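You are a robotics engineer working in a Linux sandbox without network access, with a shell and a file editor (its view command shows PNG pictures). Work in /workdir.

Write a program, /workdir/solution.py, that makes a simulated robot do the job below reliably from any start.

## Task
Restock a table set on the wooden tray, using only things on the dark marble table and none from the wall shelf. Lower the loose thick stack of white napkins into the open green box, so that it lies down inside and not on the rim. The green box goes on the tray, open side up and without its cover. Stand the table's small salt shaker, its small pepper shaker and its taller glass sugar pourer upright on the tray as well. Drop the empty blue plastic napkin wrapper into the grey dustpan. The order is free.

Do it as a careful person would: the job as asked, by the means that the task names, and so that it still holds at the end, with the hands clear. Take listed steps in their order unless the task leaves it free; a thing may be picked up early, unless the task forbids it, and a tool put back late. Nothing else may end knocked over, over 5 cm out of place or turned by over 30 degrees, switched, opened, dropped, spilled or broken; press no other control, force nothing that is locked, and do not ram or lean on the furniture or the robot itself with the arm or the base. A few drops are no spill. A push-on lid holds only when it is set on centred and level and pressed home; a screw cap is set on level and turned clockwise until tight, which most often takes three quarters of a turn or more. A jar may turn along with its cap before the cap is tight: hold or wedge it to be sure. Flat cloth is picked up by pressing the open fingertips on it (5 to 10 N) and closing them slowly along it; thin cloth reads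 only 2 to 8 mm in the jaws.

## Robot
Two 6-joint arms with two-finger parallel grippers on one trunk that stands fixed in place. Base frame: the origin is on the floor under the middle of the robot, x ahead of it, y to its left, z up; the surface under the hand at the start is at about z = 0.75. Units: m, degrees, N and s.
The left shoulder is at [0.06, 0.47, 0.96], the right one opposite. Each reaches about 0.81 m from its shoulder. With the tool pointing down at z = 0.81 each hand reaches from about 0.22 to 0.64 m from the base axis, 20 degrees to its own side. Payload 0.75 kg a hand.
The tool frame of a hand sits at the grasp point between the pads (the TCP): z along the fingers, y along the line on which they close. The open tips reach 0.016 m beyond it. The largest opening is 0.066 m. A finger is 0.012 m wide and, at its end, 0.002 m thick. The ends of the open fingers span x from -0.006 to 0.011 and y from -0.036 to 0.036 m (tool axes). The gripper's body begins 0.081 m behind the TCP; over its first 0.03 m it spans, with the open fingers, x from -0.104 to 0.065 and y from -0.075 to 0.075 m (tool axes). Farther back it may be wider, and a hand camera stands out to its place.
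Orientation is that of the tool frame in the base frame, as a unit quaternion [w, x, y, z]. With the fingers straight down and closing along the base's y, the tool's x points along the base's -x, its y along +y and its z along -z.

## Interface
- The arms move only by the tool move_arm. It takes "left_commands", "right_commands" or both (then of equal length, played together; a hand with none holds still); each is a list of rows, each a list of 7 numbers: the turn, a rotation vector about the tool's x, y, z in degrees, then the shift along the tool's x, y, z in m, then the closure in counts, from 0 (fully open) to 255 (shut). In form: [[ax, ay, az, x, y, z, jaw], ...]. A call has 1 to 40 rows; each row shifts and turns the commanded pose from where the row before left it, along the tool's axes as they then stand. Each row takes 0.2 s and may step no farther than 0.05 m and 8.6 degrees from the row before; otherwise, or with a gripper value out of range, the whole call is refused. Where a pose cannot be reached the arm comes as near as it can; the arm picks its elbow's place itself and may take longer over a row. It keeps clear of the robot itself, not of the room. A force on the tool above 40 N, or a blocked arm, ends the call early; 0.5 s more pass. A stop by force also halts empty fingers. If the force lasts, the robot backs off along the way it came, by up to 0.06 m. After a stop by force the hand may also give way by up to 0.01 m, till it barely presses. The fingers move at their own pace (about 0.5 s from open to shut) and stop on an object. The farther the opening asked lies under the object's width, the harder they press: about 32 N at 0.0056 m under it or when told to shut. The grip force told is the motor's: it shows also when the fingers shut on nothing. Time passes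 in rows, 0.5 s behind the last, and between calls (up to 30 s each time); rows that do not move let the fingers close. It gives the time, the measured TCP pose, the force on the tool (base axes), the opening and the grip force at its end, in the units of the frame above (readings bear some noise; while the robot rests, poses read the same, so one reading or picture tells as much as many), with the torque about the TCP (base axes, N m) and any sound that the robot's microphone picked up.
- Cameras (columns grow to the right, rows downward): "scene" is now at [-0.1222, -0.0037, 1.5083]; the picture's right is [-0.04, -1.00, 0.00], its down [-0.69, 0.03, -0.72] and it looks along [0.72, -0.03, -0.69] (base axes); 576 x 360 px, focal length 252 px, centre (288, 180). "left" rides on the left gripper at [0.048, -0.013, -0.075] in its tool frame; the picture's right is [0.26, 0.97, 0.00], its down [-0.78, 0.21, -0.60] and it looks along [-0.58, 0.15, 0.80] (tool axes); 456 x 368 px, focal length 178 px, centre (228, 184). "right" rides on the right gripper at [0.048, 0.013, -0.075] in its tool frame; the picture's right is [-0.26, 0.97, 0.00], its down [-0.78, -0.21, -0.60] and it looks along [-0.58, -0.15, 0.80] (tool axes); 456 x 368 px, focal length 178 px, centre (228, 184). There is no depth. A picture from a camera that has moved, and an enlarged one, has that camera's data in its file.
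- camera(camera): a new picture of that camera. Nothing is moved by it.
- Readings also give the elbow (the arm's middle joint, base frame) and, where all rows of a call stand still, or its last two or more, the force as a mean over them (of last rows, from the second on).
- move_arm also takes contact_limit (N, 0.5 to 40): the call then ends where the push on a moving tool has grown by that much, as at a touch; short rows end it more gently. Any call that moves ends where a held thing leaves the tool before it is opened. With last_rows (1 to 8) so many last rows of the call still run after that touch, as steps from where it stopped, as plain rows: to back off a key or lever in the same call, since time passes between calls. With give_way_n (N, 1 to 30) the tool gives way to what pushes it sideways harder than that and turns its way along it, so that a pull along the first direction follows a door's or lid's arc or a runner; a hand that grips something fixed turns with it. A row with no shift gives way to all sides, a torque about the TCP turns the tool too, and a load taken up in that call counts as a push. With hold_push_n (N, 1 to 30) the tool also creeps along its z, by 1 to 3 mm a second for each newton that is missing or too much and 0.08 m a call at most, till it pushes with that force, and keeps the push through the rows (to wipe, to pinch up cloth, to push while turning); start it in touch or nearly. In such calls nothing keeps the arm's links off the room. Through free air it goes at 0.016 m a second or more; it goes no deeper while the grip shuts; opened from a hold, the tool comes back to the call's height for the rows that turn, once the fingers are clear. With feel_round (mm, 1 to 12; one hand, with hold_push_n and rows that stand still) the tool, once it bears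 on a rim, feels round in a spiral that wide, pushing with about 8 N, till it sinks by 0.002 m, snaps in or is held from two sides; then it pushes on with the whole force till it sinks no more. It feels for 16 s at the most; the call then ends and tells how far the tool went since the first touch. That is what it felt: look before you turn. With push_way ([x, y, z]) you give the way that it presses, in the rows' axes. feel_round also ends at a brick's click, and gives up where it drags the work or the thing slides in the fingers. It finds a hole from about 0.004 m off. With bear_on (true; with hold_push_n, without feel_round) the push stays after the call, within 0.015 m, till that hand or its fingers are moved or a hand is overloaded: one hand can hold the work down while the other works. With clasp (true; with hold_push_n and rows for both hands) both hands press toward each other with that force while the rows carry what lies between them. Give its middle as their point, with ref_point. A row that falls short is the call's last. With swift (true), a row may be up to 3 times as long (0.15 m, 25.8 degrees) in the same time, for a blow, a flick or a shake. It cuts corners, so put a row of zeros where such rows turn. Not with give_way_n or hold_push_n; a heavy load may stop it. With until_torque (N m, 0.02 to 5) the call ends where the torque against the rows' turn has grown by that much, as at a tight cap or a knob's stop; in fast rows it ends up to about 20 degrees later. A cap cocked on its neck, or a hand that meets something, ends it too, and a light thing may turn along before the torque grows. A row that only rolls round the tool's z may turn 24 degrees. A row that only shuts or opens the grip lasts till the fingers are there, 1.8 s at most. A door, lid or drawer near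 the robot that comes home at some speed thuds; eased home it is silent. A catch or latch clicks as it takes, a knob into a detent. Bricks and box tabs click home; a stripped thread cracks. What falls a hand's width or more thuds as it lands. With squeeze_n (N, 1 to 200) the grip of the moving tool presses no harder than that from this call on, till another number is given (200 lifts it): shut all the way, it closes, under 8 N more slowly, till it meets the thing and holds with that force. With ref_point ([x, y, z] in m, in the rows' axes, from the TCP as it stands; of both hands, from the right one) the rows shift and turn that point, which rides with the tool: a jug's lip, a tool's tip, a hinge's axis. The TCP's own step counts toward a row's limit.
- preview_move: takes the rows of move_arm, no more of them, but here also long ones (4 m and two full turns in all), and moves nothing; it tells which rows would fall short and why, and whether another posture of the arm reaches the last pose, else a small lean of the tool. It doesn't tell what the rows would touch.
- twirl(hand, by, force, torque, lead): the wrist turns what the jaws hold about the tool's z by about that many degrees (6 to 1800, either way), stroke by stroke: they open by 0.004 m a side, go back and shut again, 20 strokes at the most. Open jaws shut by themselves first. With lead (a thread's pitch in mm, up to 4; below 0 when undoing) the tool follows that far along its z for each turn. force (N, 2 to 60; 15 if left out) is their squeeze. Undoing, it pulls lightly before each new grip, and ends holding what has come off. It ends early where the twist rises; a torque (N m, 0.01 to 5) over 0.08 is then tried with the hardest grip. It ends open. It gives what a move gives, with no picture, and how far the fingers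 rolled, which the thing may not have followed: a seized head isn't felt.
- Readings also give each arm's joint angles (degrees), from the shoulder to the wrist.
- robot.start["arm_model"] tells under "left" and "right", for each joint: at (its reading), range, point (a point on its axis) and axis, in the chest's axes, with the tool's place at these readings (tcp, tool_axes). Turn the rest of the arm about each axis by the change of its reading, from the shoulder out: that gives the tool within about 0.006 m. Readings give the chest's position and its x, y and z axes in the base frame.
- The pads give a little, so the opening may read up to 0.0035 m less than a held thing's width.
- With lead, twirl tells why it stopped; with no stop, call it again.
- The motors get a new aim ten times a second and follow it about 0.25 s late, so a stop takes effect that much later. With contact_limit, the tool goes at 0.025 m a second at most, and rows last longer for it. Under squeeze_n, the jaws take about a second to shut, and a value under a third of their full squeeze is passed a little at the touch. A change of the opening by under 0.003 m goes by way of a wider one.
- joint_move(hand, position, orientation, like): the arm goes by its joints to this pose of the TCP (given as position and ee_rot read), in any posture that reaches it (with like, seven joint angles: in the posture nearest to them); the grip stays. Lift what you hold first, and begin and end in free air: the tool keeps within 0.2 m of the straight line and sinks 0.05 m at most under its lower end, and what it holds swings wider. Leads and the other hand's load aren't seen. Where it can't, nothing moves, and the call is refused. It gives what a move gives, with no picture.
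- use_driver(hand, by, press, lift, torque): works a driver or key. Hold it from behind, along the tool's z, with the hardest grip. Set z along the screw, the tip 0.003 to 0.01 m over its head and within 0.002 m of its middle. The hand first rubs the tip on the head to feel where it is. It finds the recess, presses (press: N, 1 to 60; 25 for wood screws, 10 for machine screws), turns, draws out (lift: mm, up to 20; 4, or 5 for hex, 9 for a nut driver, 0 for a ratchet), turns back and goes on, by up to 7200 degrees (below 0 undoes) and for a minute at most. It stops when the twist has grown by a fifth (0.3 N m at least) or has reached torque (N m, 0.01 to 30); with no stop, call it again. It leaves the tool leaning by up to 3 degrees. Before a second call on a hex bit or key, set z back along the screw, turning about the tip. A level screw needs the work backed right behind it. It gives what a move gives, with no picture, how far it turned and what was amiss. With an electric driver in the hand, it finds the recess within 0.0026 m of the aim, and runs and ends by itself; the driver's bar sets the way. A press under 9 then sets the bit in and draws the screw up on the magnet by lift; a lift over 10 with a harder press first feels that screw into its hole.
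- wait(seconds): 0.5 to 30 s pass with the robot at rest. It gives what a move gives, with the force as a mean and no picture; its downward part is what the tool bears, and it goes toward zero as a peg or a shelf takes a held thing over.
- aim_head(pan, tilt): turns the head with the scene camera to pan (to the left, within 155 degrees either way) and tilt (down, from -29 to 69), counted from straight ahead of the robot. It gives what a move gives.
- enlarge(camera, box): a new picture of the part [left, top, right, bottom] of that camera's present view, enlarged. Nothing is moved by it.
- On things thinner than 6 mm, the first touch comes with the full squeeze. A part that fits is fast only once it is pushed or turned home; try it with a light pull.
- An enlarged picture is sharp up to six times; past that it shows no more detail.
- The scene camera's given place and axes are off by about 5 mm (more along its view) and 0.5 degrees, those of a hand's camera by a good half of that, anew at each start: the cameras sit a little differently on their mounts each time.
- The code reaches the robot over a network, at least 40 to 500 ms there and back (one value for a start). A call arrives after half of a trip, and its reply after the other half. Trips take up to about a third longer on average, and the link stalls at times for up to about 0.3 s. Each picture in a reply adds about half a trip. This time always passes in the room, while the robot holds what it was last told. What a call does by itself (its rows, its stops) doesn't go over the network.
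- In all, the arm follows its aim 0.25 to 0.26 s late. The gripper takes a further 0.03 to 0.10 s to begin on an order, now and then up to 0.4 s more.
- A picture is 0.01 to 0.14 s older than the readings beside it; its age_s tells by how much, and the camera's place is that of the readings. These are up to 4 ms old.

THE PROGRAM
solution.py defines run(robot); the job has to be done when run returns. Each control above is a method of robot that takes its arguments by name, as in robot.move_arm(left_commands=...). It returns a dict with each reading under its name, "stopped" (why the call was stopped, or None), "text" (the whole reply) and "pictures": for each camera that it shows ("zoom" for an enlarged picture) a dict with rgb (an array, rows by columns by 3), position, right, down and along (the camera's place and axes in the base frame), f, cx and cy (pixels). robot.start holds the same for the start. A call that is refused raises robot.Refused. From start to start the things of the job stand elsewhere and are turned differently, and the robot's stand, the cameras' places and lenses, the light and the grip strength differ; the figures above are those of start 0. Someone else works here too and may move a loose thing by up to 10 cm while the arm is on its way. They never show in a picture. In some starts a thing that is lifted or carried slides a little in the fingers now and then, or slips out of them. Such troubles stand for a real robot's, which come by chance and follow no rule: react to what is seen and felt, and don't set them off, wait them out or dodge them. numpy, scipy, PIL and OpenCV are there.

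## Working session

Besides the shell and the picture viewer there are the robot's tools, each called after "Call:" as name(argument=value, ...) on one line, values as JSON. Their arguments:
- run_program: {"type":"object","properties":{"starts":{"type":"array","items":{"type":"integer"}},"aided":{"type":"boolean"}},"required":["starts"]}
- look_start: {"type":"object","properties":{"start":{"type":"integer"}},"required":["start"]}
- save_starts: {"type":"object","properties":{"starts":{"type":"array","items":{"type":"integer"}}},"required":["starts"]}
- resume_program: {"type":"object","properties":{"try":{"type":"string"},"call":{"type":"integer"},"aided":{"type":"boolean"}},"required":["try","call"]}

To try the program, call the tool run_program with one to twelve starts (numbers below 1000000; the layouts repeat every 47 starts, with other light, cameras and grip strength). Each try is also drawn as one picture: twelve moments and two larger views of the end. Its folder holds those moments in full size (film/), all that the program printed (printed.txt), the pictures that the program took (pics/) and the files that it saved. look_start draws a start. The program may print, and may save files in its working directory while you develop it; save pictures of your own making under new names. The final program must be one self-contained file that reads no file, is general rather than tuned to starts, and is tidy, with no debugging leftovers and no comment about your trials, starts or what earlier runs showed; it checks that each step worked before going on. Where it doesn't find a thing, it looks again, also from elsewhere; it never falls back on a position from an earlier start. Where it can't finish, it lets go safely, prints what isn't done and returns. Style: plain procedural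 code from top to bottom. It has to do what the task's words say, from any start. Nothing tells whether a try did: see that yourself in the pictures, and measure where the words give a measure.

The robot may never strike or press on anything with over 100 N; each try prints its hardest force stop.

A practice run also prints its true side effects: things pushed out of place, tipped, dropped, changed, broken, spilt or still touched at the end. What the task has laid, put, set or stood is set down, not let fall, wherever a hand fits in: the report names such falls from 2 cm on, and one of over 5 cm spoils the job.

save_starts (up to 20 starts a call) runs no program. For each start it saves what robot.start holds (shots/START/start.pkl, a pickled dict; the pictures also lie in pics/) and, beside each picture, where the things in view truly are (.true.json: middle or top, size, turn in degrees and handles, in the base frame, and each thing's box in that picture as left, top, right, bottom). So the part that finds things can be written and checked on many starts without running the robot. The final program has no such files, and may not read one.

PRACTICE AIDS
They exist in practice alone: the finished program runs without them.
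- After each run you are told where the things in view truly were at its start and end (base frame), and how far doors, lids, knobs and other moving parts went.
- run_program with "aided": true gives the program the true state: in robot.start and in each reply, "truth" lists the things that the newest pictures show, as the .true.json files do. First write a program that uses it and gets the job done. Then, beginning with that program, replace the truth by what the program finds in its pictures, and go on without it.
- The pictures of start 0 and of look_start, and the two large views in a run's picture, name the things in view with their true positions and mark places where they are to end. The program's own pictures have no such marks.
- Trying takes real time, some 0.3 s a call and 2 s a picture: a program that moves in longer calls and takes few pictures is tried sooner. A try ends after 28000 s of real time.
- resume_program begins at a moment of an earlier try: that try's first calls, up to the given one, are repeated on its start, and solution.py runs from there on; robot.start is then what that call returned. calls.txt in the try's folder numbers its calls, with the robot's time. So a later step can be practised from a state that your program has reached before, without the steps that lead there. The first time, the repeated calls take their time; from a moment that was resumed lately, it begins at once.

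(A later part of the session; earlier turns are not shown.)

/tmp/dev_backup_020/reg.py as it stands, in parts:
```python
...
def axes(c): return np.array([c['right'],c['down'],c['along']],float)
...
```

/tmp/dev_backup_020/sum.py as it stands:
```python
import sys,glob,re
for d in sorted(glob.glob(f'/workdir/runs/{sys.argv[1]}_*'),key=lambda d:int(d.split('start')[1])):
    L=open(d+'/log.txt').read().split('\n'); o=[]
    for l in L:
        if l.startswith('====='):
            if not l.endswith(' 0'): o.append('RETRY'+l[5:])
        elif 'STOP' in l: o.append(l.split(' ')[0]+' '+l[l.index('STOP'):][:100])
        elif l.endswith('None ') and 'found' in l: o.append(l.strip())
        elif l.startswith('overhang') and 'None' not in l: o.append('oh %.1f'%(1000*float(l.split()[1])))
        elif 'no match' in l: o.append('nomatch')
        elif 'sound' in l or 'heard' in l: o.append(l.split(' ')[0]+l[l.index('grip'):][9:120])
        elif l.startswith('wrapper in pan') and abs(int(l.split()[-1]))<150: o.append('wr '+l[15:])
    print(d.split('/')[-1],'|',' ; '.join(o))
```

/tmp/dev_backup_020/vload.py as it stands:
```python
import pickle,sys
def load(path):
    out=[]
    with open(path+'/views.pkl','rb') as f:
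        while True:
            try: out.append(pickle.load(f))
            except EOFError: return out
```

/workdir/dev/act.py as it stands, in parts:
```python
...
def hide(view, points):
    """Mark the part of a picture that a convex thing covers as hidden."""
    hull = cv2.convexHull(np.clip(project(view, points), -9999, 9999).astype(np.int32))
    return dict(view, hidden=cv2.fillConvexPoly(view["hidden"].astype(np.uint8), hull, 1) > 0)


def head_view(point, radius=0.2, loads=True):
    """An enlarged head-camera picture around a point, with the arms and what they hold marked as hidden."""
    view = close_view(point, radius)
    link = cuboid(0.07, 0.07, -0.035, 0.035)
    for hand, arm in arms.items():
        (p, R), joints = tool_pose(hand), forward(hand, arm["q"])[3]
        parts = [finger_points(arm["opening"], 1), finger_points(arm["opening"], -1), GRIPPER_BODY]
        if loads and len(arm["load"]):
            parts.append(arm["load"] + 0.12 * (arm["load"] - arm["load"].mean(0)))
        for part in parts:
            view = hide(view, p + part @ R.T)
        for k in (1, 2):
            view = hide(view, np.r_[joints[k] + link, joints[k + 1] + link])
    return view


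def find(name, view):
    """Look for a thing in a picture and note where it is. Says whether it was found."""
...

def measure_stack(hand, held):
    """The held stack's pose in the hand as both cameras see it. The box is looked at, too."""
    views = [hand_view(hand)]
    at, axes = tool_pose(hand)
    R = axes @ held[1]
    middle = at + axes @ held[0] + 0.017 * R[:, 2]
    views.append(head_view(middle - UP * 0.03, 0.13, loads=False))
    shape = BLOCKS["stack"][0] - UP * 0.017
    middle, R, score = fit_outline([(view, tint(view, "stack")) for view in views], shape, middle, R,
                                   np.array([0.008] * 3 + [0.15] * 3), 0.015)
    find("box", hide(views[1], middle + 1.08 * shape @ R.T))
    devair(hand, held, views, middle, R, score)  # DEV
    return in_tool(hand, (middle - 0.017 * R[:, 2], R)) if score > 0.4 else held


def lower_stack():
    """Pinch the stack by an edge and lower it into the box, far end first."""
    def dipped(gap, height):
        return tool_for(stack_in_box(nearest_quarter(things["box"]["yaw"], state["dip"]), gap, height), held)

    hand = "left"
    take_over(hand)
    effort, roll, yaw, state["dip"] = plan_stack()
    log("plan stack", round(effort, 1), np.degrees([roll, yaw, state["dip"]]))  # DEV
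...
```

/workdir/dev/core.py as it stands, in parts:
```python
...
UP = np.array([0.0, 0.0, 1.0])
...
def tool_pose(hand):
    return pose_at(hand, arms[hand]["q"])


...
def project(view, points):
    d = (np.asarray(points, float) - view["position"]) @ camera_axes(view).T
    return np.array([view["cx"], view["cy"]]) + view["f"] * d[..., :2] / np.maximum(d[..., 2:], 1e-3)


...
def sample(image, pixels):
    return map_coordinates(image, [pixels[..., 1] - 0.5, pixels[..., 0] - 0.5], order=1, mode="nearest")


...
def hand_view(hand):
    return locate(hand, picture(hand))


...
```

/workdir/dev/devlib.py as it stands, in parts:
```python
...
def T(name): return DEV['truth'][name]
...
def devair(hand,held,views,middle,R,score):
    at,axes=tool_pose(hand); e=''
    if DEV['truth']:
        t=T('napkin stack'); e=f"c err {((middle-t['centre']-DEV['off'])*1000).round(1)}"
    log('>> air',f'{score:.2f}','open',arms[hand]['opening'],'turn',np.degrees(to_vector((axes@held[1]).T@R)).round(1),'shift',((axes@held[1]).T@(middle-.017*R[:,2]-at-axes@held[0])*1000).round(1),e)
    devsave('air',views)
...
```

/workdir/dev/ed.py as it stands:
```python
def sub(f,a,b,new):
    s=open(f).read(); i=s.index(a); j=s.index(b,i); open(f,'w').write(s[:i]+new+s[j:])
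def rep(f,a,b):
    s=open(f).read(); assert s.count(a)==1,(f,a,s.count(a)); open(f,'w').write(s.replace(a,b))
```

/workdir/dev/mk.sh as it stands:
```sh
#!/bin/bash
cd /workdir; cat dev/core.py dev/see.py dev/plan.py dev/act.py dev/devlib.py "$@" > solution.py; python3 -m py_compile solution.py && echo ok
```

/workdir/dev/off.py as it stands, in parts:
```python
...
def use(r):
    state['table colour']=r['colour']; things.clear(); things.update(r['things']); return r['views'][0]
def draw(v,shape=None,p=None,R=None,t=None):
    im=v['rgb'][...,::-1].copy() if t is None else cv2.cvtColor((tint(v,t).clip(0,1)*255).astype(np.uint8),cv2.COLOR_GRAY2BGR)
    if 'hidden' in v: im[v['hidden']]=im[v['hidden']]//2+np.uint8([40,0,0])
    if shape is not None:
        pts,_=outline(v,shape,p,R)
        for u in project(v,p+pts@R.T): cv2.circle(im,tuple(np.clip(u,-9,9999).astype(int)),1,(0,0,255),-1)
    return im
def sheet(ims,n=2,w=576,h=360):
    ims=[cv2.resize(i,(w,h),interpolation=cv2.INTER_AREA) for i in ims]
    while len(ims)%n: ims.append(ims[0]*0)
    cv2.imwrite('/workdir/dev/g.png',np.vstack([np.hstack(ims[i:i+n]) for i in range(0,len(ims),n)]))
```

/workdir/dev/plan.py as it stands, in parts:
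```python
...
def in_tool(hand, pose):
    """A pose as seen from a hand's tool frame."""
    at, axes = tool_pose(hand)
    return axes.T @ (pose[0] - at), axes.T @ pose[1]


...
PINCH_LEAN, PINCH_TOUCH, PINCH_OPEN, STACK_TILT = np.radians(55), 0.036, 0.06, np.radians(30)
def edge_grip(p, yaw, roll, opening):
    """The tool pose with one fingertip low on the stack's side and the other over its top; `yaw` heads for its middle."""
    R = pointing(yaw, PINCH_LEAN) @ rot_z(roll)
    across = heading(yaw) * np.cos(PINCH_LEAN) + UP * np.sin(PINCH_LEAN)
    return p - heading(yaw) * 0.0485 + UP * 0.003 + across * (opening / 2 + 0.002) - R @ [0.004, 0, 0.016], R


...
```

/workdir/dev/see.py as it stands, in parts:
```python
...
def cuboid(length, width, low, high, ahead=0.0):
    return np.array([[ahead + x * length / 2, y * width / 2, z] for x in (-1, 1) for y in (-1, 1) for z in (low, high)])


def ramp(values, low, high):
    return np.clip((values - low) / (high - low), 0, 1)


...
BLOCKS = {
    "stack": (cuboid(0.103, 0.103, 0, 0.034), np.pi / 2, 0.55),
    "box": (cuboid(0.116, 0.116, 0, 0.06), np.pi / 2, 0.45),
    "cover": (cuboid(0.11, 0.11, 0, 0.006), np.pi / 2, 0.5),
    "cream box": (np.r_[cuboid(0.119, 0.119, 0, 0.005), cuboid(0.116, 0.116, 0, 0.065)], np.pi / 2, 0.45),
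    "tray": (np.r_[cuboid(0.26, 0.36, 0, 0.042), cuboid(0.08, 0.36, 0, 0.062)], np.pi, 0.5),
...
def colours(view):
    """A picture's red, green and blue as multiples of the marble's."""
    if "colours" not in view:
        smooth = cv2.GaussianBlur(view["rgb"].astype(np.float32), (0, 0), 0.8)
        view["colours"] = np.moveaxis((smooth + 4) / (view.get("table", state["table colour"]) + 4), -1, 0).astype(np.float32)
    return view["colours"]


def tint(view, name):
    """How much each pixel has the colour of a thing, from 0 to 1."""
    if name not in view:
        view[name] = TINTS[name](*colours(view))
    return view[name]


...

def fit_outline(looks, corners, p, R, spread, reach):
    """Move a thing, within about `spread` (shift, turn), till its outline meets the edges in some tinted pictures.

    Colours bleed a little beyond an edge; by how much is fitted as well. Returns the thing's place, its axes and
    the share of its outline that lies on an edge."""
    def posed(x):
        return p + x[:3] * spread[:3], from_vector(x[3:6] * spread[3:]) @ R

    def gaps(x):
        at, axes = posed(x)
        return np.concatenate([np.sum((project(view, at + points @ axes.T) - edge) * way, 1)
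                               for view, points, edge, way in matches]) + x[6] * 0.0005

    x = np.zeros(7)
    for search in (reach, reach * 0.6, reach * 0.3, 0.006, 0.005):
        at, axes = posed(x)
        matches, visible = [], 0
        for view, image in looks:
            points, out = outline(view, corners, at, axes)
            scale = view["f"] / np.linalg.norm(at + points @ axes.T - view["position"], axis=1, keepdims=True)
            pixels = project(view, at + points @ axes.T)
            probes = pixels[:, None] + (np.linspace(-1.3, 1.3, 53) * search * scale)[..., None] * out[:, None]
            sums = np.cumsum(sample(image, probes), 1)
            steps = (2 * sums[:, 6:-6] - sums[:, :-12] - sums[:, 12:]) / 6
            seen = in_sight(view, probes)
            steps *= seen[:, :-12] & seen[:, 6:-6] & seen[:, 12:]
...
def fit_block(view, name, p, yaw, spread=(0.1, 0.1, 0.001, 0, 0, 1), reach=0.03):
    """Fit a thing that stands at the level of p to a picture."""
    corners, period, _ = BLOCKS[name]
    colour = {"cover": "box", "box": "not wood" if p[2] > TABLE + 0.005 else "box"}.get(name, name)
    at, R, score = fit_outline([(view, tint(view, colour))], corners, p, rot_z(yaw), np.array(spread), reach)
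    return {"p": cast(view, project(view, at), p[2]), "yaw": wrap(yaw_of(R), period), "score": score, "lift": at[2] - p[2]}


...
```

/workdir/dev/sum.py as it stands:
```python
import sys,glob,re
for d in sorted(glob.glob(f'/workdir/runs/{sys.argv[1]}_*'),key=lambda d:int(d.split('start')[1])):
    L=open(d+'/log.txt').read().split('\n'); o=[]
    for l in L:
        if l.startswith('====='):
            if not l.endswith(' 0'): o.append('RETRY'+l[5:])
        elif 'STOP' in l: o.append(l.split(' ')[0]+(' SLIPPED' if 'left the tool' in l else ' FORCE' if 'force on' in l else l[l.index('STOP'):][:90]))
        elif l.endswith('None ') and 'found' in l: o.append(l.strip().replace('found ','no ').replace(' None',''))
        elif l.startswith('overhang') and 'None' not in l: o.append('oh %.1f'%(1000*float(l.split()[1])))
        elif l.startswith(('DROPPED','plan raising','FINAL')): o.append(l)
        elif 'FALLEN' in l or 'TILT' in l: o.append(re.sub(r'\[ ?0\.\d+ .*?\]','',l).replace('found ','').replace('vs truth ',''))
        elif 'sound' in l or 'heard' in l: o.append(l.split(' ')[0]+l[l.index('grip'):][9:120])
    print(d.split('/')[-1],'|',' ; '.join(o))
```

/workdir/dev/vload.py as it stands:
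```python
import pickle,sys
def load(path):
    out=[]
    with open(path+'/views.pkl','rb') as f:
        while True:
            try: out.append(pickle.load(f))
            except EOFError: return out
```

```bash
cd /workdir; python3 dev/sum.py 032 | cut -c1-220 | head -70; cat dev/exp_drop.py; cat /tmp/j.py
```

```text
032_start3 | oh -6.6 ; FINAL ; oh -5.2
032_start6 | [74] SLIPPED ; RETRY salt 1 ; oh -6.5 ; FINAL ; oh -6.5
032_start19 | [114] no stack head ; [117] no stack head ; [127] no box head ; [127] no box hand ; [129] no box head ; oh -9.9 ; FINAL ; oh -3.6
032_start25 | [100] SLIPPED ; RETRY pepper 1 ; [158] no box head ; [158] no box hand ; [163] no box head ; [174] FORCE ; oh -5.7 ; FINAL ; oh -6.4
032_start50 | oh -6.3 ; FINAL ; oh -2.9
032_start55 | RETRY wrapper 1 ; [77] no pourer hand ; RETRY pourer 1 ; oh -6.7 ; FINAL ; oh -2.6
032_start60 | oh -7.6 ; FINAL ; oh -6.3
032_start72 | [50] no pourer hand ; [53] no pourer hand ; RETRY pourer 1 ; [153] no box head ; oh -6.4 ; FINAL ; oh -5.8
import os
_travel=travel; _hold_as=hold_as
def hold_as(hand,name,held):
    DEV['held']=name; _hold_as(hand,name,held)
def travel(hand,p,R,step=0.04,lowest=0.0,opening=None):
    name=DEV.get('held')
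    if len(arms[hand]['load']) and name in DEV['drop']:
        share=DEV['drop'].pop(name); path=route(hand,np.asarray(p,float),R,step,lowest)
        if share is None: share=np.random.default_rng(int(abs(p[0])*1e6)).uniform(.15,.9)
        k=max(2,int(len(path)*share))
        follow(hand,path[:k]); arms[hand]['jaw']=0; follow(hand,(path[k:]+path[-1:]*3)[:3]); set_jaws(hand,0)
        log('DROPPED',name,round(share,2)); devshot('dropped',floor_under(tool_pose(hand)[0]))
        return 'dropped'
    return _travel(hand,p,R,step,lowest,opening)
DEV['jobs']=['wrapper','stack','box']; DEV['drop']={'stack':None}
```

View /workdir/runs/032_start55/film.png

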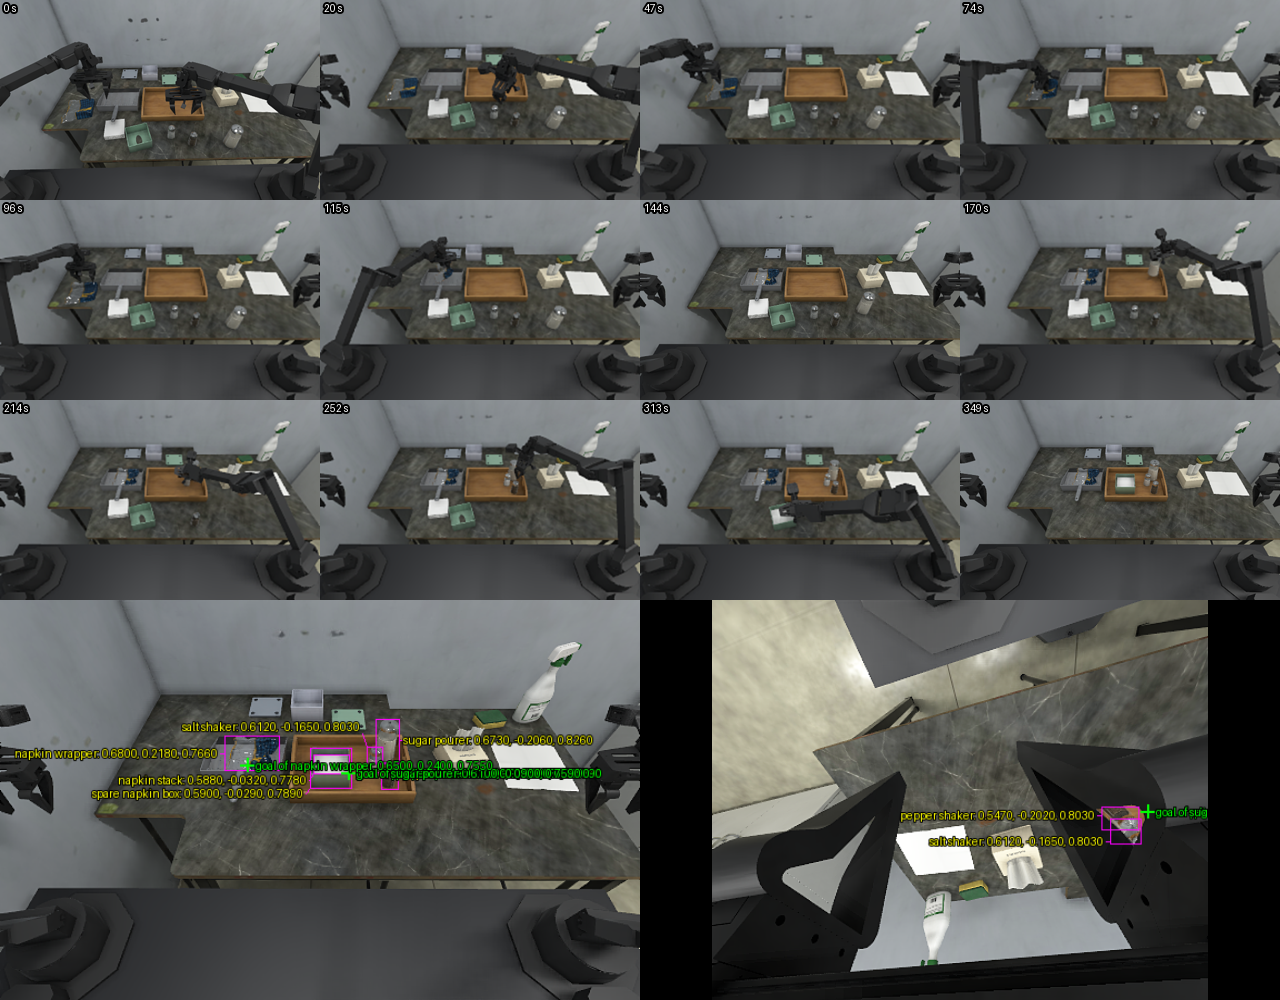

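```bash
cd /workdir; grep -n -B12 -A8 '^\[174\]' runs/032_start25/log.txt | cut -c1-230; echo; grep -n -A14 '^\[11[3-9]\] found stack' runs/032_start19/log.txt | cut -c1-200 | head -50
```

```text
211->> air 0.91 open 0.0205 turn [-0.2  8.4 -0.3] shift [-2.7 -0.4  8.6] c err [-7.1 -0.8 15.4]
212-[164] t=258.2 l p=[0.3067 0.0687 0.8832] err=[1.8 0.1 7.6] rot=1.0 F=[-13.  12.   0.] open=0.0204 grip=23.4 
213-[165] t=259.0 l p=[0.3055 0.0666 0.8763] err=[ 0.6 -2.1  0.7] rot=0.4 F=[-8.  7.  3.] open=0.0204 grip=23.6 
214-locate left surprise [-0.4 -0.5  0.8] [ 0.1 -0.   0. ] sd [2.4 0.7 1.4]
215-[167] found box head [0.245 0.057 0.75 ] 15 s=0.49 vs truth [-7.  3.] 1.0
216->> air 0.95 open 0.0204 turn [-0.3  0.2  0.2] shift [ 3.1  0.3 -1.1] c err [-7.7 -1.2 14.6]
217-[168] t=261.5 l p=[0.307  0.0692 0.8722] err=[0.1 0.8 0.3] rot=0.4 F=[-14.  13.   1.] open=0.0204 grip=23.0 
218->> over stack-box [14.  4. 65.] top 0.871 box [0.252, 0.054, 0.78] 104.0 0 open 0.0204 [-14.  13.   1.]
219-[170] t=264.7 l p=[0.3057 0.0632 0.8416] err=[ 0.7 -4.7 14.6] rot=1.2 F=[ 5.  1. 20.] open=0.0204 grip=23.5 
220->> 0.006 0.023 stack-box [14. -1. 35.] top 0.844 box [0.252, 0.054, 0.78] 104.0 0 open 0.0204 [ 5.  1. 20.]
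221-[172] t=266.5 l p=[0.305  0.0615 0.8396] err=[ 7.7 -4.4 15.7] rot=2.4 F=[16. -8. 36.] open=0.02 grip=22.6 
222->> -0.002 0.02 stack-box [14. -1. 33.] top 0.844 box [0.252, 0.054, 0.78] 104.0 0 open 0.02 [16. -8. 36.]
223:[174] t=268.7 l p=[0.296  0.0631 0.8259] err=[-1.2 -2.8 20. ] rot=0.5 F=[-5.  7.  3.] open=0.0188 grip=26.2 STOP stopped in row 7 (left hand): the force on the tool passed its limit at 42 N (the readings are from after the 
224-[175] t=270.5 l p=[0.2915 0.06   0.8313] err=[-1.4 -2.3  3. ] rot=0.4 F=[ 12. -12.   3.] open=0.0353 grip=0.1 
225->> opened stack-box [  3.   1. -11.] top 0.786 box [0.256, 0.053, 0.78] 104.0 0 open 0.0353 [ 12. -12.   3.]
226-[177] t=273.1 l p=[0.3477 0.0804 0.8955] err=[ 1.8  2.1 -3.9] rot=0.3 F=[-17.  14.   1.] open=0.0363 grip=0.1 
227-locate left surprise [-0.4 -1.1  0.6] [0.  0.1 0. ] sd [1.5 0.6 1.3]
228-[179] found box head [0.249 0.056 0.75 ] 14 s=1.00 vs truth [-8.  3.] 0.3
229-overhang -0.005665321776656698
230->> check stack-box [  3.   1. -11.] top 0.786 box [0.257, 0.053, 0.78] 104.0 0 open 0.0363 [-17.  14.   1.]
231-[182] found tray head [ 0.524 -0.107  0.75 ] -6 s=0.93 vs truth [-8.  2.] -0.6

149:[114] found stack head None 
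150:[114] found stack hand [0.417 0.23  0.75 ] 6 s=0.75 vs truth [-3.  0.]
151-[115] t=254.1 l p=[0.3576 0.218  0.8049] err=[ 0.7 -1.6  0.6] rot=0.3 F=[-3.  8.  7.] open=0.061 grip=0.0 
152-locate left surprise [0.3 0.6 1.1] [ 0.  -0.  -0.2] sd [1.6 1.4 1.5]
153:[117] found stack head None 
154:[117] found stack hand [0.419 0.231 0.75 ] 6 s=0.73 vs truth [-1.  1.]
155-[118] t=259.0 l p=[0.3592 0.2199 0.7908] err=[ 0.8 -0.  -0.6] rot=0.2 F=[-5.  7.  7.] open=0.061 grip=0.0 
156-[119] t=260.8 l p=[0.3747 0.2222 0.7919] err=[-1.6  0.2  0.5] rot=0.3 F=[-6.  6.  7.] open=0.061 grip=0.1 
157-[120] t=263.4 l p=[0.3723 0.2195 0.7796] err=[ 2.9 -1.7  1. ] rot=0.5 F=[-1.  2.  6.] open=0.0363 grip=0.0 
158-[121] t=266.2 l p=[0.3723 0.2189 0.7804] jaws F=[-2.  3.  7.] open=0.0197 grip=30.9 
159->> gripped stack-box [ 58. 251. -11.] top 0.789 box [0.37, -0.02, 0.78] -27.0 0 open 0.0197 [-2.  3.  7.]
160-[123] t=269.4 l p=[0.3712 0.1706 0.7822] err=[-1.1  1.6 -2.2] rot=0.3 F=[-2.  9.  7.] open=0.0194 grip=30.3 
161-[125] t=276.1 l p=[0.2755 0.0207 0.9145] err=[-0.3  0.4  3.7] rot=0.2 F=[-5. 14. -1.] open=0.019 grip=28.4 
162-locate left no match
163-[127] found box head None 
164-[127] found box hand None 
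165-locate left no match
166-[129] found box head None 
167->> air 0.46 open 0.019 turn [-0.2 -5.1 -0. ] shift [ 8.3 -1.4  2.9] c err [-2.7 -0.2 -0.7]
168-[130] t=282.1 l p=[ 0.3269 -0.0047  0.9023] err=[-1.6 -0.4 -2.1] rot=0.2 F=[-8. 17. -1.] open=0.019 grip=28.0 
```

```bash
cd /workdir; sed -n '186,212p' runs/032_start25/log.txt | cut -c1-200; grep -h '>> air' runs/032_*/log.txt | cut -c1-150; cat dev/off.py | head -40
```

```text
[140] t=226.8 l p=[0.3132 0.2969 0.8378] err=[ 3.   1.7 -0.6] rot=1.0 F=[-8.  3.  6.] open=0.06 grip=0.0 
locate left surprise [-1.4 -0.7  1.3] [-0.3 -0.2 -0.1] sd [0.6 0.6 1. ]
[142] found stack head [0.313 0.234 0.75 ] 6 s=1.00 vs truth [-7.  4.]
[143] t=229.6 l p=[0.3112 0.2955 0.8036] err=[ 0.9  0.4 -0.8] rot=0.3 F=[-5.  1.  8.] open=0.06 grip=0.1 
locate left surprise [ 1.  -0.1  0.5] [ 0.  -0.2 -0.2] sd [1.  0.9 1.3]
[145] found stack head [0.313 0.234 0.75 ] 6 s=1.00 vs truth [-7.  4.]
[146] t=232.4 l p=[0.3088 0.2939 0.7919] err=[-1.5 -1.2  0.5] rot=0.4 F=[-8.  0.  8.] open=0.06 grip=0.0 
[147] t=233.8 l p=[0.3129 0.2781 0.7909] err=[ 0.6  0.9 -0.5] rot=0.4 F=[-8.  3.  8.] open=0.06 grip=0.0 
[148] t=235.9 l p=[0.3128 0.2827 0.7786] err=[ 1.3 -1.4  0. ] rot=0.3 F=[-6. -0. 10.] open=0.036 grip=0.6 
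[149] t=237.9 l p=[0.3142 0.2821 0.7803] jaws F=[-5.  1. 11.] open=0.0204 grip=24.5 
>> gripped stack-box [ 70. 171. -10.] top 0.794 box [0.252, 0.054, 0.78] 104.0 0 open 0.0204 [-5.  1. 11.]
[151] t=239.3 l p=[0.2908 0.2839 0.7824] err=[-3.3  1.8 -1.9] rot=0.4 F=[  8.   1. -12.] open=0.0207 grip=24.4 
[153] t=247.9 l p=[0.3451 0.0764 0.9074] err=[ 0.2  1.1 -3.6] rot=0.5 F=[-15.  15.  -2.] open=0.0205 grip=23.8 
locate left surprise [ 2.2 -0.6  1.6] [-0.3  0.9  0.5] sd [ 5.5 13.9  3.2]
[155] found box head [0.219 0.05  0.75 ] 14 s=0.93 vs truth [-33.  -4.] 0.1
[156] t=251.4 l p=[0.3179 0.0696 0.903 ] err=[-1.5  1.  -8. ] rot=0.8 F=[ 16. -17.  -2.] open=0.0205 grip=23.9 
locate left surprise [-1.2 -0.2 -0.5] [-0.1 -0.2 -0.3] sd [5.2 1.1 1.9]
[158] found box head None 
[158] found box hand None 
locate left surprise [ 0.3 -0.  -0.4] [-0.1  0.3 -0.2] sd [5.4 1.3 2.4]
[160] found box head [0.245 0.057 0.75 ] 16 s=0.53 vs truth [-7.  3.] 1.8
>> air 0.87 open 0.0205 turn [-0.8  3.5  0.2] shift [ 6.4  1.3 11.6] c err [-3.1 -0.9  8. ]
[161] t=255.6 l p=[0.2999 0.0675 0.8911] err=[1.  0.5 0.2] rot=0.7 F=[ 14. -16.  -4.] open=0.0205 grip=23.7 
locate left surprise [-0.3 -0.4 -0.2] [ 0.  0. -0.] sd [3.7 0.9 1.5]
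[163] found box head None 
>> air 0.91 open 0.0205 turn [-0.2  8.4 -0.3] shift [-2.7 -0.4  8.6] c err [-7.1 -0.8 15.4]
[164] t=258.2 l p=[0.3067 0.0687 0.8832] err=[1.8 0.1 7.6] rot=1.0 F=[-13.  12.   0.] open=0.0204 grip=23.4 
>> air 0.46 open 0.019 turn [-0.2 -5.1 -0. ] shift [ 8.3 -1.4  2.9] c err [-2.7 -0.2 -0.7]
>> air 0.50 open 0.019 turn [-0.3 -0.4 -0.1] shift [ 1.7  0.6 -0.6] c err [-1.2  0.2 -3. ]
>> air 0.87 open 0.0205 turn [-0.8  3.5  0.2] shift [ 6.4  1.3 11.6] c err [-3.1 -0.9  8. ]
>> air 0.91 open 0.0205 turn [-0.2  8.4 -0.3] shift [-2.7 -0.4  8.6] c err [-7.1 -0.8 15.4]
>> air 0.95 open 0.0204 turn [-0.3  0.2  0.2] shift [ 3.1  0.3 -1.1] c err [-7.7 -1.2 14.6]
>> air 0.98 open 0.0186 turn [ 0.7 -4.9  0.1] shift [ 6.8 -0.9  2.7] c err [-1.6 -0.6  0.5]
>> air 0.96 open 0.0186 turn [-0.1  0.5 -0. ] shift [ 0.3 -0.1  0.9] c err [-1.  -1.3  1.3]
>> air 0.95 open 0.0205 turn [-0.3 -3.6  0. ] shift [6.8 0.2 1.3] c err [-1.4 -0.5  0.6]
>> air 0.98 open 0.0205 turn [-0.2 -0.1  0. ] shift [0.5 0.4 0.5] c err [-1.4 -0.3  1.8]
>> air 0.98 open 0.0185 turn [ 1.8 -2.7  0.7] shift [6.6 1.3 2.5] c err [-1.6 -0.3 -0.9]
>> air 0.95 open 0.0185 turn [ 0.  -0.7 -0.1] shift [ 0.6 -0.3 -1.1] c err [-1.6 -0.6 -1. ]
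>> air 0.98 open 0.0177 turn [-0.5 -4.3 -0.8] shift [ 5.6 -0.3  0.7] c err [ 0.2 -0.4  0.7]
>> air 0.93 open 0.0177 turn [ 0.1 -0.3  0.2] shift [0.9 0.3 1.4] c err [ 0.2 -0.3  0.2]
>> air 0.95 open 0.022 turn [ 1.2 -4.9 -0.4] shift [ 6.1 -0.2  4.6] c err [-3.4 -0.1  1.7]
>> air 0.94 open 0.022 turn [-0.6  0.2 -0.2] shift [ 0.  -0.1 -0.1] c err [-2.8  0.5  1.9]
>> air 0.55 open 0.0195 turn [-2.2 -2.6  1.4] shift [5.9 0.6 2.9] c err [-0.9  0.   1.1]
>> air 0.97 open 0.0195 turn [ 1.1 -3.1 -0.8] shift [ 1.6 -0.2  0. ] c err [-0.6  0.3  1.1]
import sys; sys.path.insert(0,'/workdir/dev')
from vload import *
for f in ('core','see','plan'): exec(open(f'/workdir/dev/{f}.py').read())
np.set_printoptions(precision=3,suppress=True,linewidth=200)
def log(*a): pass
NAME={'stack':'napkin stack','box':'spare napkin box','tray':'tray_top','dustpan':'dustpan_top','wrapper':'napkin wrapper','pourer':'sugar pourer','salt':'salt shaker','pepper':'pepper shaker'}
def use(r):
    state['table colour']=r['colour']; things.clear(); things.update(r['things']); return r['views'][0]
def draw(v,shape=None,p=None,R=None,t=None):
    im=v['rgb'][...,::-1].copy() if t is None else cv2.cvtColor((tint(v,t).clip(0,1)*255).astype(np.uint8),cv2.COLOR_GRAY2BGR)
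    if 'hidden' in v: im[v['hidden']]=im[v['hidden']]//2+np.uint8([40,0,0])
    if shape is not None:
        pts,_=outline(v,shape,p,R)
        for u in project(v,p+pts@R.T): cv2.circle(im,tuple(np.clip(u,-9,9999).astype(int)),1,(0,0,255),-1)
    return im
def sheet(ims,n=2,w=576,h=360):
    ims=[cv2.resize(i,(w,h),interpolation=cv2.INTER_AREA) for i in ims]
    while len(ims)%n: ims.append(ims[0]*0)
    cv2.imwrite('/workdir/dev/g.png',np.vstack([np.hstack(ims[i:i+n]) for i in range(0,len(ims),n)]))
```

```bash
cd /workdir; cat dev/vload.py; cat > /tmp/v.py <<'E'
exec(open('/workdir/dev/off.py').read())
rs=[r for r in load('runs/032_start25') if r['tag']=='air' or (r['tag']=='spot box' and r['n']==155)]
ims=[]
for r in rs:
    use(r)
    for v in r['views']:
        ims.append(draw(v)); 
        print(r['tag'],r['n'],v['rgb'].shape)
sheet(ims,3,500,340)
E
python3 /tmp/v.py
```

```text
import pickle,sys
def load(path):
    out=[]
    with open(path+'/views.pkl','rb') as f:
        while True:
            try: out.append(pickle.load(f))
            except EOFError: return out
spot box 155 (360, 576, 3)
air 160 (368, 456, 3)
air 160 (360, 576, 3)
air 163 (368, 456, 3)
air 163 (360, 576, 3)
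air 167 (368, 456, 3)
air 167 (360, 576, 3)
```

View /workdir/dev/g.png

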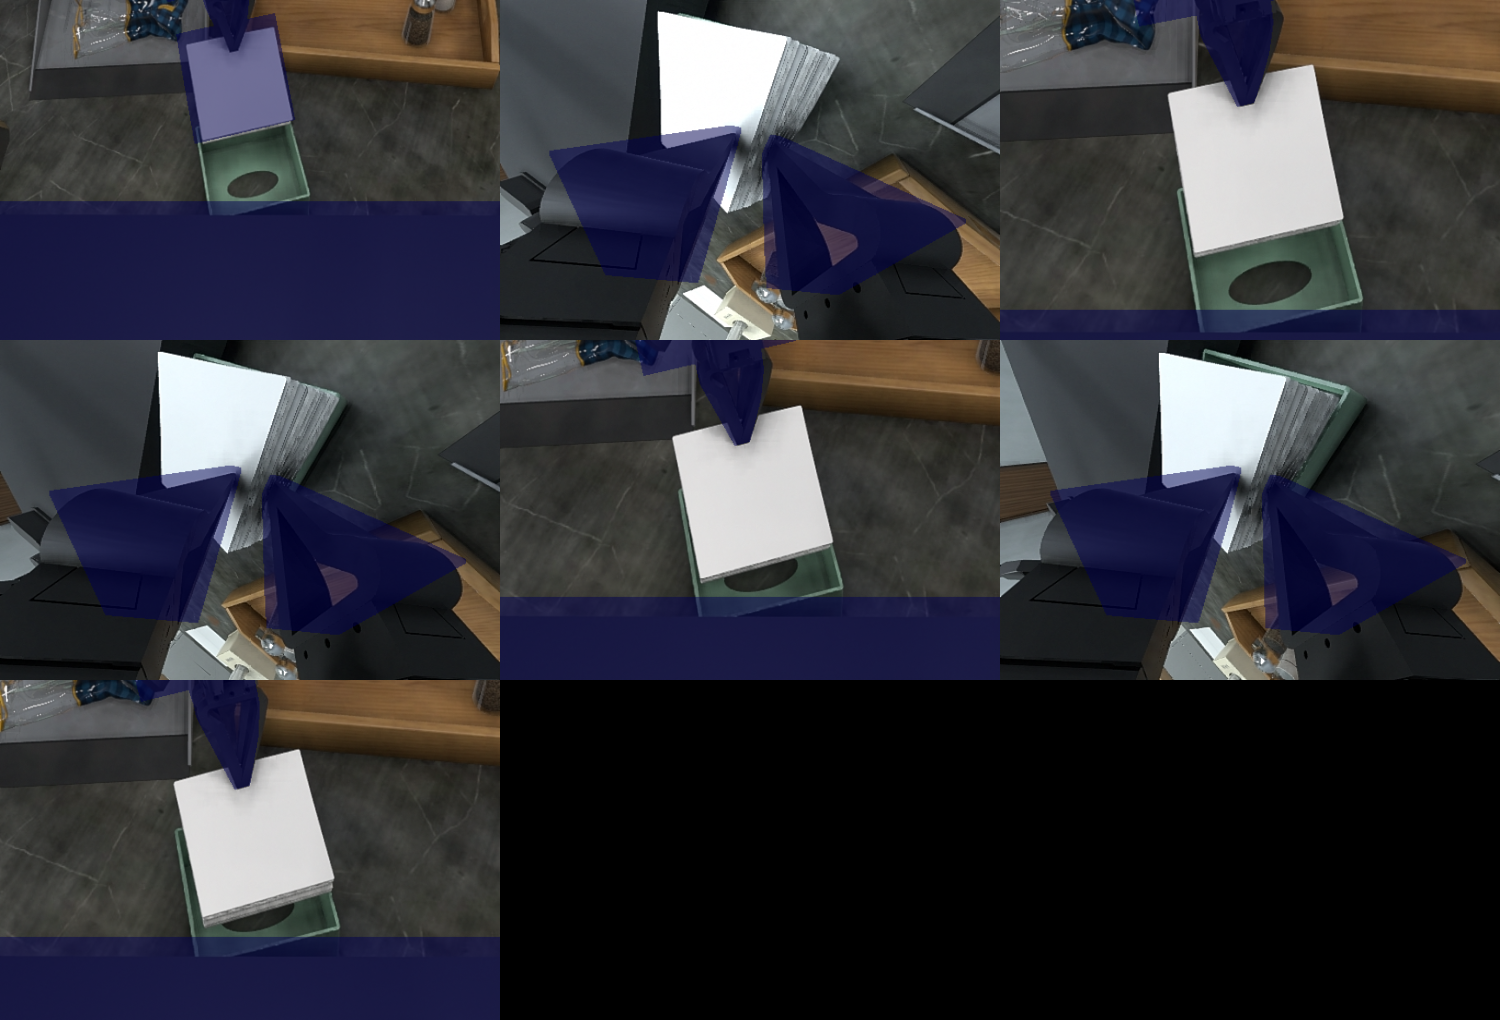

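```bash
cd /workdir; cat > /tmp/v.py <<'E'
exec(open('/workdir/dev/off.py').read())
import glob
ims=[]
for d in sorted(glob.glob('runs/032_*')):
    R=load(d)
    print(d,[ (r['n'],r['tag'][:9],v['table'].round().astype(int).tolist()) for r in R for v in r['views'] if 'table' in v and (r['tag'] in('air','spot stack','spot box'))])
    r=[r for r in R if r['tag']=='air'][1]
    v=use(r); ims+= [draw(v),draw(v,t='stack')]
sheet(ims,4,380,306)
E
python3 /tmp/v.py
```

```text
runs/032_start19 [(114, 'spot stac', [64, 73, 70]), (117, 'spot stac', [66, 76, 74]), (127, 'spot box', [79, 82, 77]), (129, 'air', [82, 85, 80]), (132, 'air', [77, 82, 78])]
runs/032_start25 [(158, 'spot box', [72, 70, 63]), (160, 'air', [85, 81, 73]), (163, 'air', [74, 72, 65]), (167, 'air', [78, 77, 70])]
runs/032_start3 [(135, 'air', [72, 70, 66]), (139, 'air', [69, 67, 63])]
runs/032_start50 [(128, 'air', [57, 56, 50]), (131, 'air', [59, 58, 51])]
runs/032_start55 [(179, 'air', [75, 72, 66]), (182, 'air', [85, 83, 77])]
runs/032_start6 [(151, 'air', [70, 69, 63]), (154, 'air', [59, 58, 52])]
runs/032_start60 [(126, 'air', [67, 71, 66]), (129, 'air', [66, 70, 65])]
runs/032_start72 [(150, 'air', [68, 59, 50]), (153, 'air', [62, 60, 53])]
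```

View /workdir/dev/g.png

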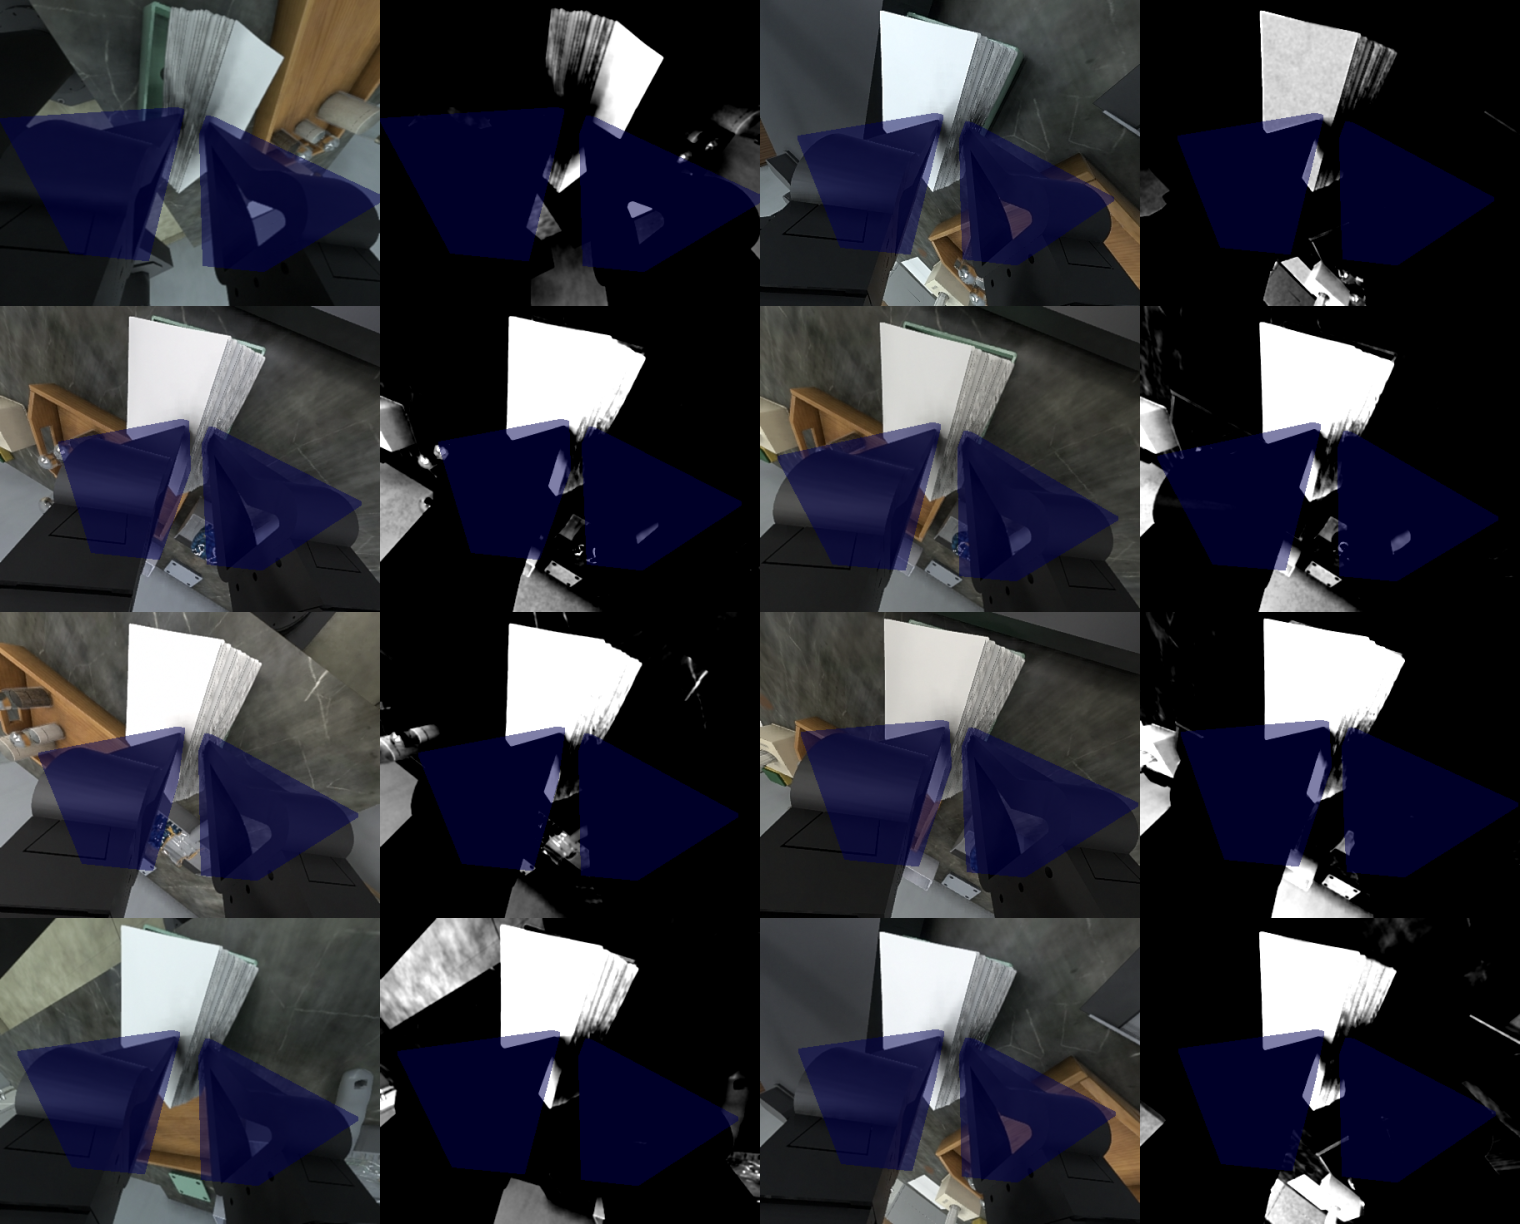

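```bash
cd /workdir; cat dev/ed.py; python3 - <<'E'
import sys; sys.path.insert(0,'dev')
from ed import *
rep('see','def fit_outline(looks, corners, p, R, spread, reach):\n    """Move a thing, within about `spread` (shift, turn), till its outline meets the edges in some tinted pictures.\n\n    Colours bleed',
 'def fit_outline(looks, p, R, spread, reach):\n    """Move a thing, within about `spread` (shift, turn), till its outline meets the edges in some tinted pictures.\n\n    Each look is a view, its tinted picture and the corners of the part that has the tint. Colours bleed') if 0 else None
E
cat > dev/t_air.py <<'E'
exec(open('/workdir/dev/off.py').read().replace("exec(open(f'/workdir/dev/{f}.py').read())","exec(open(f'/workdir/dev/{f}.py').read().replace('def fit_outline(looks, corners, p','def fit_outline(looks, p').replace('for view, image in looks','for view, image, corners in looks'))"))
import glob
shape=BLOCKS['stack'][0]-UP*.017; top=shape[shape[:,2]>0]
E={}
for d in sorted(glob.glob('runs/02[5-9]_*')+glob.glob('runs/032_*')):
    try: R_=load(d)
    except Exception as e: continue
    s=[r for r in R_ if r['tag']=='survey']
    if not s or 'box' not in s[0]['things']: continue
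    off=(s[0]['things']['box']['p']-s[0]['truth']['spare napkin box']['centre'])*[1,1,0]
    out=''
    for r in [r for r in R_ if r['tag']=='air' and 'napkin stack' in r['truth']][1:2]:
        use(r); vs=r['views']; at,axes=r['tool']['left']
        best=None
        for roll in (np.pi/2,-np.pi/2):
            p,R=edge_grip(np.zeros(3),0,roll,0.022); held=(-R.T@p,R.T)
            Rs=axes@held[1]
            if best is None or Rs[2,2]>best[0]: best=(Rs[2,2],held)
        p,R=edge_grip(np.zeros(3),0,np.pi/2 if best[1][1][1,0]*0==0 and np.allclose(best[1][1],edge_grip(np.zeros(3),0,np.pi/2,0.022)[1].T) else -np.pi/2,PINCH_TOUCH); held=(-R.T@p,R.T)
        Rs=axes@held[1]; mid=at+axes@held[0]+.017*Rs[:,2]
        def face(v,lo,hi):
            g=colours(v).mean(0); w=np.percentile(sample(g,project(v,mid+(cuboid(.06,.06,.017,.017))@Rs.T)),70)
            return ramp(g/w,lo,hi)
        V={'old':[(v,tint(v,'stack'),shape) for v in vs],
           'top':[(vs[0],face(vs[0],.6,.9),top),(vs[1],tint(vs[1],'stack'),shape)],
           'top2':[(vs[0],face(vs[0],.7,.95),top),(vs[1],tint(vs[1],'stack'),shape)],
           'both':[(vs[0],face(vs[0],.7,.95),top),(vs[1],face(vs[1],.7,.95),top)]}
        t=r['truth']['napkin stack']
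        for k,looks in V.items():
            m,Rr,sc=fit_outline(looks,mid,Rs,np.array([.008]*3+[.15]*3),.015)
            e=(m-t['centre']-off)*1000; tilt=np.degrees(np.arccos(Rr[2,2]))-t.get('tilt',np.nan)
            E.setdefault(k,[]).append([*e,tilt,sc]); out+=f" {k} {e.round().astype(int)} {tilt:.0f} {sc:.2f}"
    if out and (np.abs(np.array([E[k][-1][:4] for k in E])).max()>5 or min(E[k][-1][4] for k in E)<.5): print(d[5:],out)
for k,e in E.items(): e=np.array(e); print(k,len(e),np.nanmean(e,0),np.nanstd(e,0),np.nanmax(np.abs(e),0),e[:,4].min())
E
python3 dev/t_air.py
```

```text
def sub(f,a,b,new):
    s=open(f).read(); i=s.index(a); j=s.index(b,i); open(f,'w').write(s[:i]+new+s[j:])
def rep(f,a,b):
    s=open(f).read(); assert s.count(a)==1,(f,a,s.count(a)); open(f,'w').write(s.replace(a,b))
028_start19  old [-2  1 -2] nan 0.47 top [-3  1 -1] nan 0.50 top2 [-2  1 -2] nan 0.48 both [-2  1 -2] nan 0.48
032_start19  old [-1  0 -3] nan 0.50 top [-2  1 -2] nan 0.48 top2 [-2  0 -2] nan 0.50 both [-2  0 -2] nan 0.50
old 25 [-1.589 -0.381  1.226    nan  0.882] [0.965 0.56  2.413   nan 0.129] [3.45  1.486 8.095   nan 0.976] 0.47
top 25 [-1.146 -0.182  0.11     nan  0.875] [0.962 0.714 0.838   nan 0.117] [2.764 1.567 1.84    nan 0.948] 0.4778761061946903
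top2 25 [-1.045 -0.214 -0.023    nan  0.865] [0.906 0.686 0.936   nan 0.114] [2.459 1.577 2.419   nan 0.948] 0.48214285714285715
both 25 [-1.273 -0.271 -0.81     nan  0.858] [0.896 0.728 1.014   nan 0.112] [2.671 2.003 2.707   nan 0.95 ] 0.48214285714285715/workdir/dev/t_air.py:34: RuntimeWarning: Mean of empty slice
  for k,e in E.items(): e=np.array(e); print(k,len(e),np.nanmean(e,0),np.nanstd(e,0),np.nanmax(np.abs(e),0),e[:,4].min())
numpy/lib/_nanfunctions_impl.py:2015: RuntimeWarning: Degrees of freedom <= 0 for slice.
  var = nanvar(a, axis=axis, dtype=dtype, out=out, ddof=ddof,
/workdir/dev/t_air.py:34: RuntimeWarning: All-NaN slice encountered
  for k,e in E.items(): e=np.array(e); print(k,len(e),np.nanmean(e,0),np.nanstd(e,0),np.nanmax(np.abs(e),0),e[:,4].min())
```

```bash
cd /workdir; python3 - <<'E'
import sys; sys.path.insert(0,'dev')
from ed import *
rep('dev/see.py','def fit_outline(looks, corners, p, R, spread, reach):','def fit_outline(looks, p, R, spread, reach):')
rep('dev/see.py','''    Colours bleed a little beyond an edge; by how much is fitted as well. Returns the thing's place, its axes and
    the share of its outline that lies on an edge."""''','''    Each look is a view, its tinted picture and the corners of what is tinted. Colours bleed a little beyond an edge;
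    by how much is fitted as well. Returns the thing's place, its axes and the share of its outline on an edge."""''')
rep('dev/see.py','for view, image in looks:','for view, image, corners in looks:')
rep('dev/see.py','fit_outline([(view, tint(view, colour))], corners, p,','fit_outline([(view, tint(view, colour), corners)], p,')
sub('dev/act.py','def measure_stack(','def lower_stack(','''def measure_stack(hand, held):
    """The held stack's pose in the hand, from its bright top in the hand's camera and its outline in the head's.

    The box is looked at, too."""
    near = hand_view(hand)
    at, axes = tool_pose(hand)
    R = axes @ held[1]
    middle = at + axes @ held[0] + 0.017 * R[:, 2]
    far = head_view(middle - UP * 0.03, 0.13, loads=False)
    shape = BLOCKS["stack"][0] - UP * 0.017
    top, grey = shape[1::2], colours(near).mean(0)
    white = np.percentile(sample(grey, project(near, middle + top * [0.6, 0.6, 1] @ R.T)), 70)
    middle, R, score = fit_outline([(near, ramp(grey / white, 0.6, 0.9), top), (far, tint(far, "stack"), shape)],
                                   middle, R, np.array([0.008] * 3 + [0.15] * 3), 0.015)
    find("box", hide(far, middle + 1.08 * shape @ R.T))
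    devair(hand, held, [near, far], middle, R, score)  # DEV
    return in_tool(hand, (middle - 0.017 * R[:, 2], R)) if score > 0.4 else held


''')
rep('dev/act.py','arm["load"] + 0.12 * (arm["load"]','arm["load"] + 0.3 * (arm["load"]')
E
grep -n 'fit_outline' dev/{core,see,plan,act}.py
echo "DEV['jobs']=['pourer','salt','pepper']; DEV['drop']={'pourer':None,'salt':None,'pepper':None}" > /tmp/j.py; bash dev/mk.sh dev/exp_drop.py /tmp/j.py
```

```text
dev/see.py:78:def fit_outline(looks, p, R, spread, reach):
dev/see.py:129:    at, R, score = fit_outline([(view, tint(view, colour), corners)], p, rot_z(yaw), np.array(spread), reach)
dev/act.py:356:    middle, R, score = fit_outline([(near, ramp(grey / white, 0.6, 0.9), top), (far, tint(far, "stack"), shape)],
ok
```

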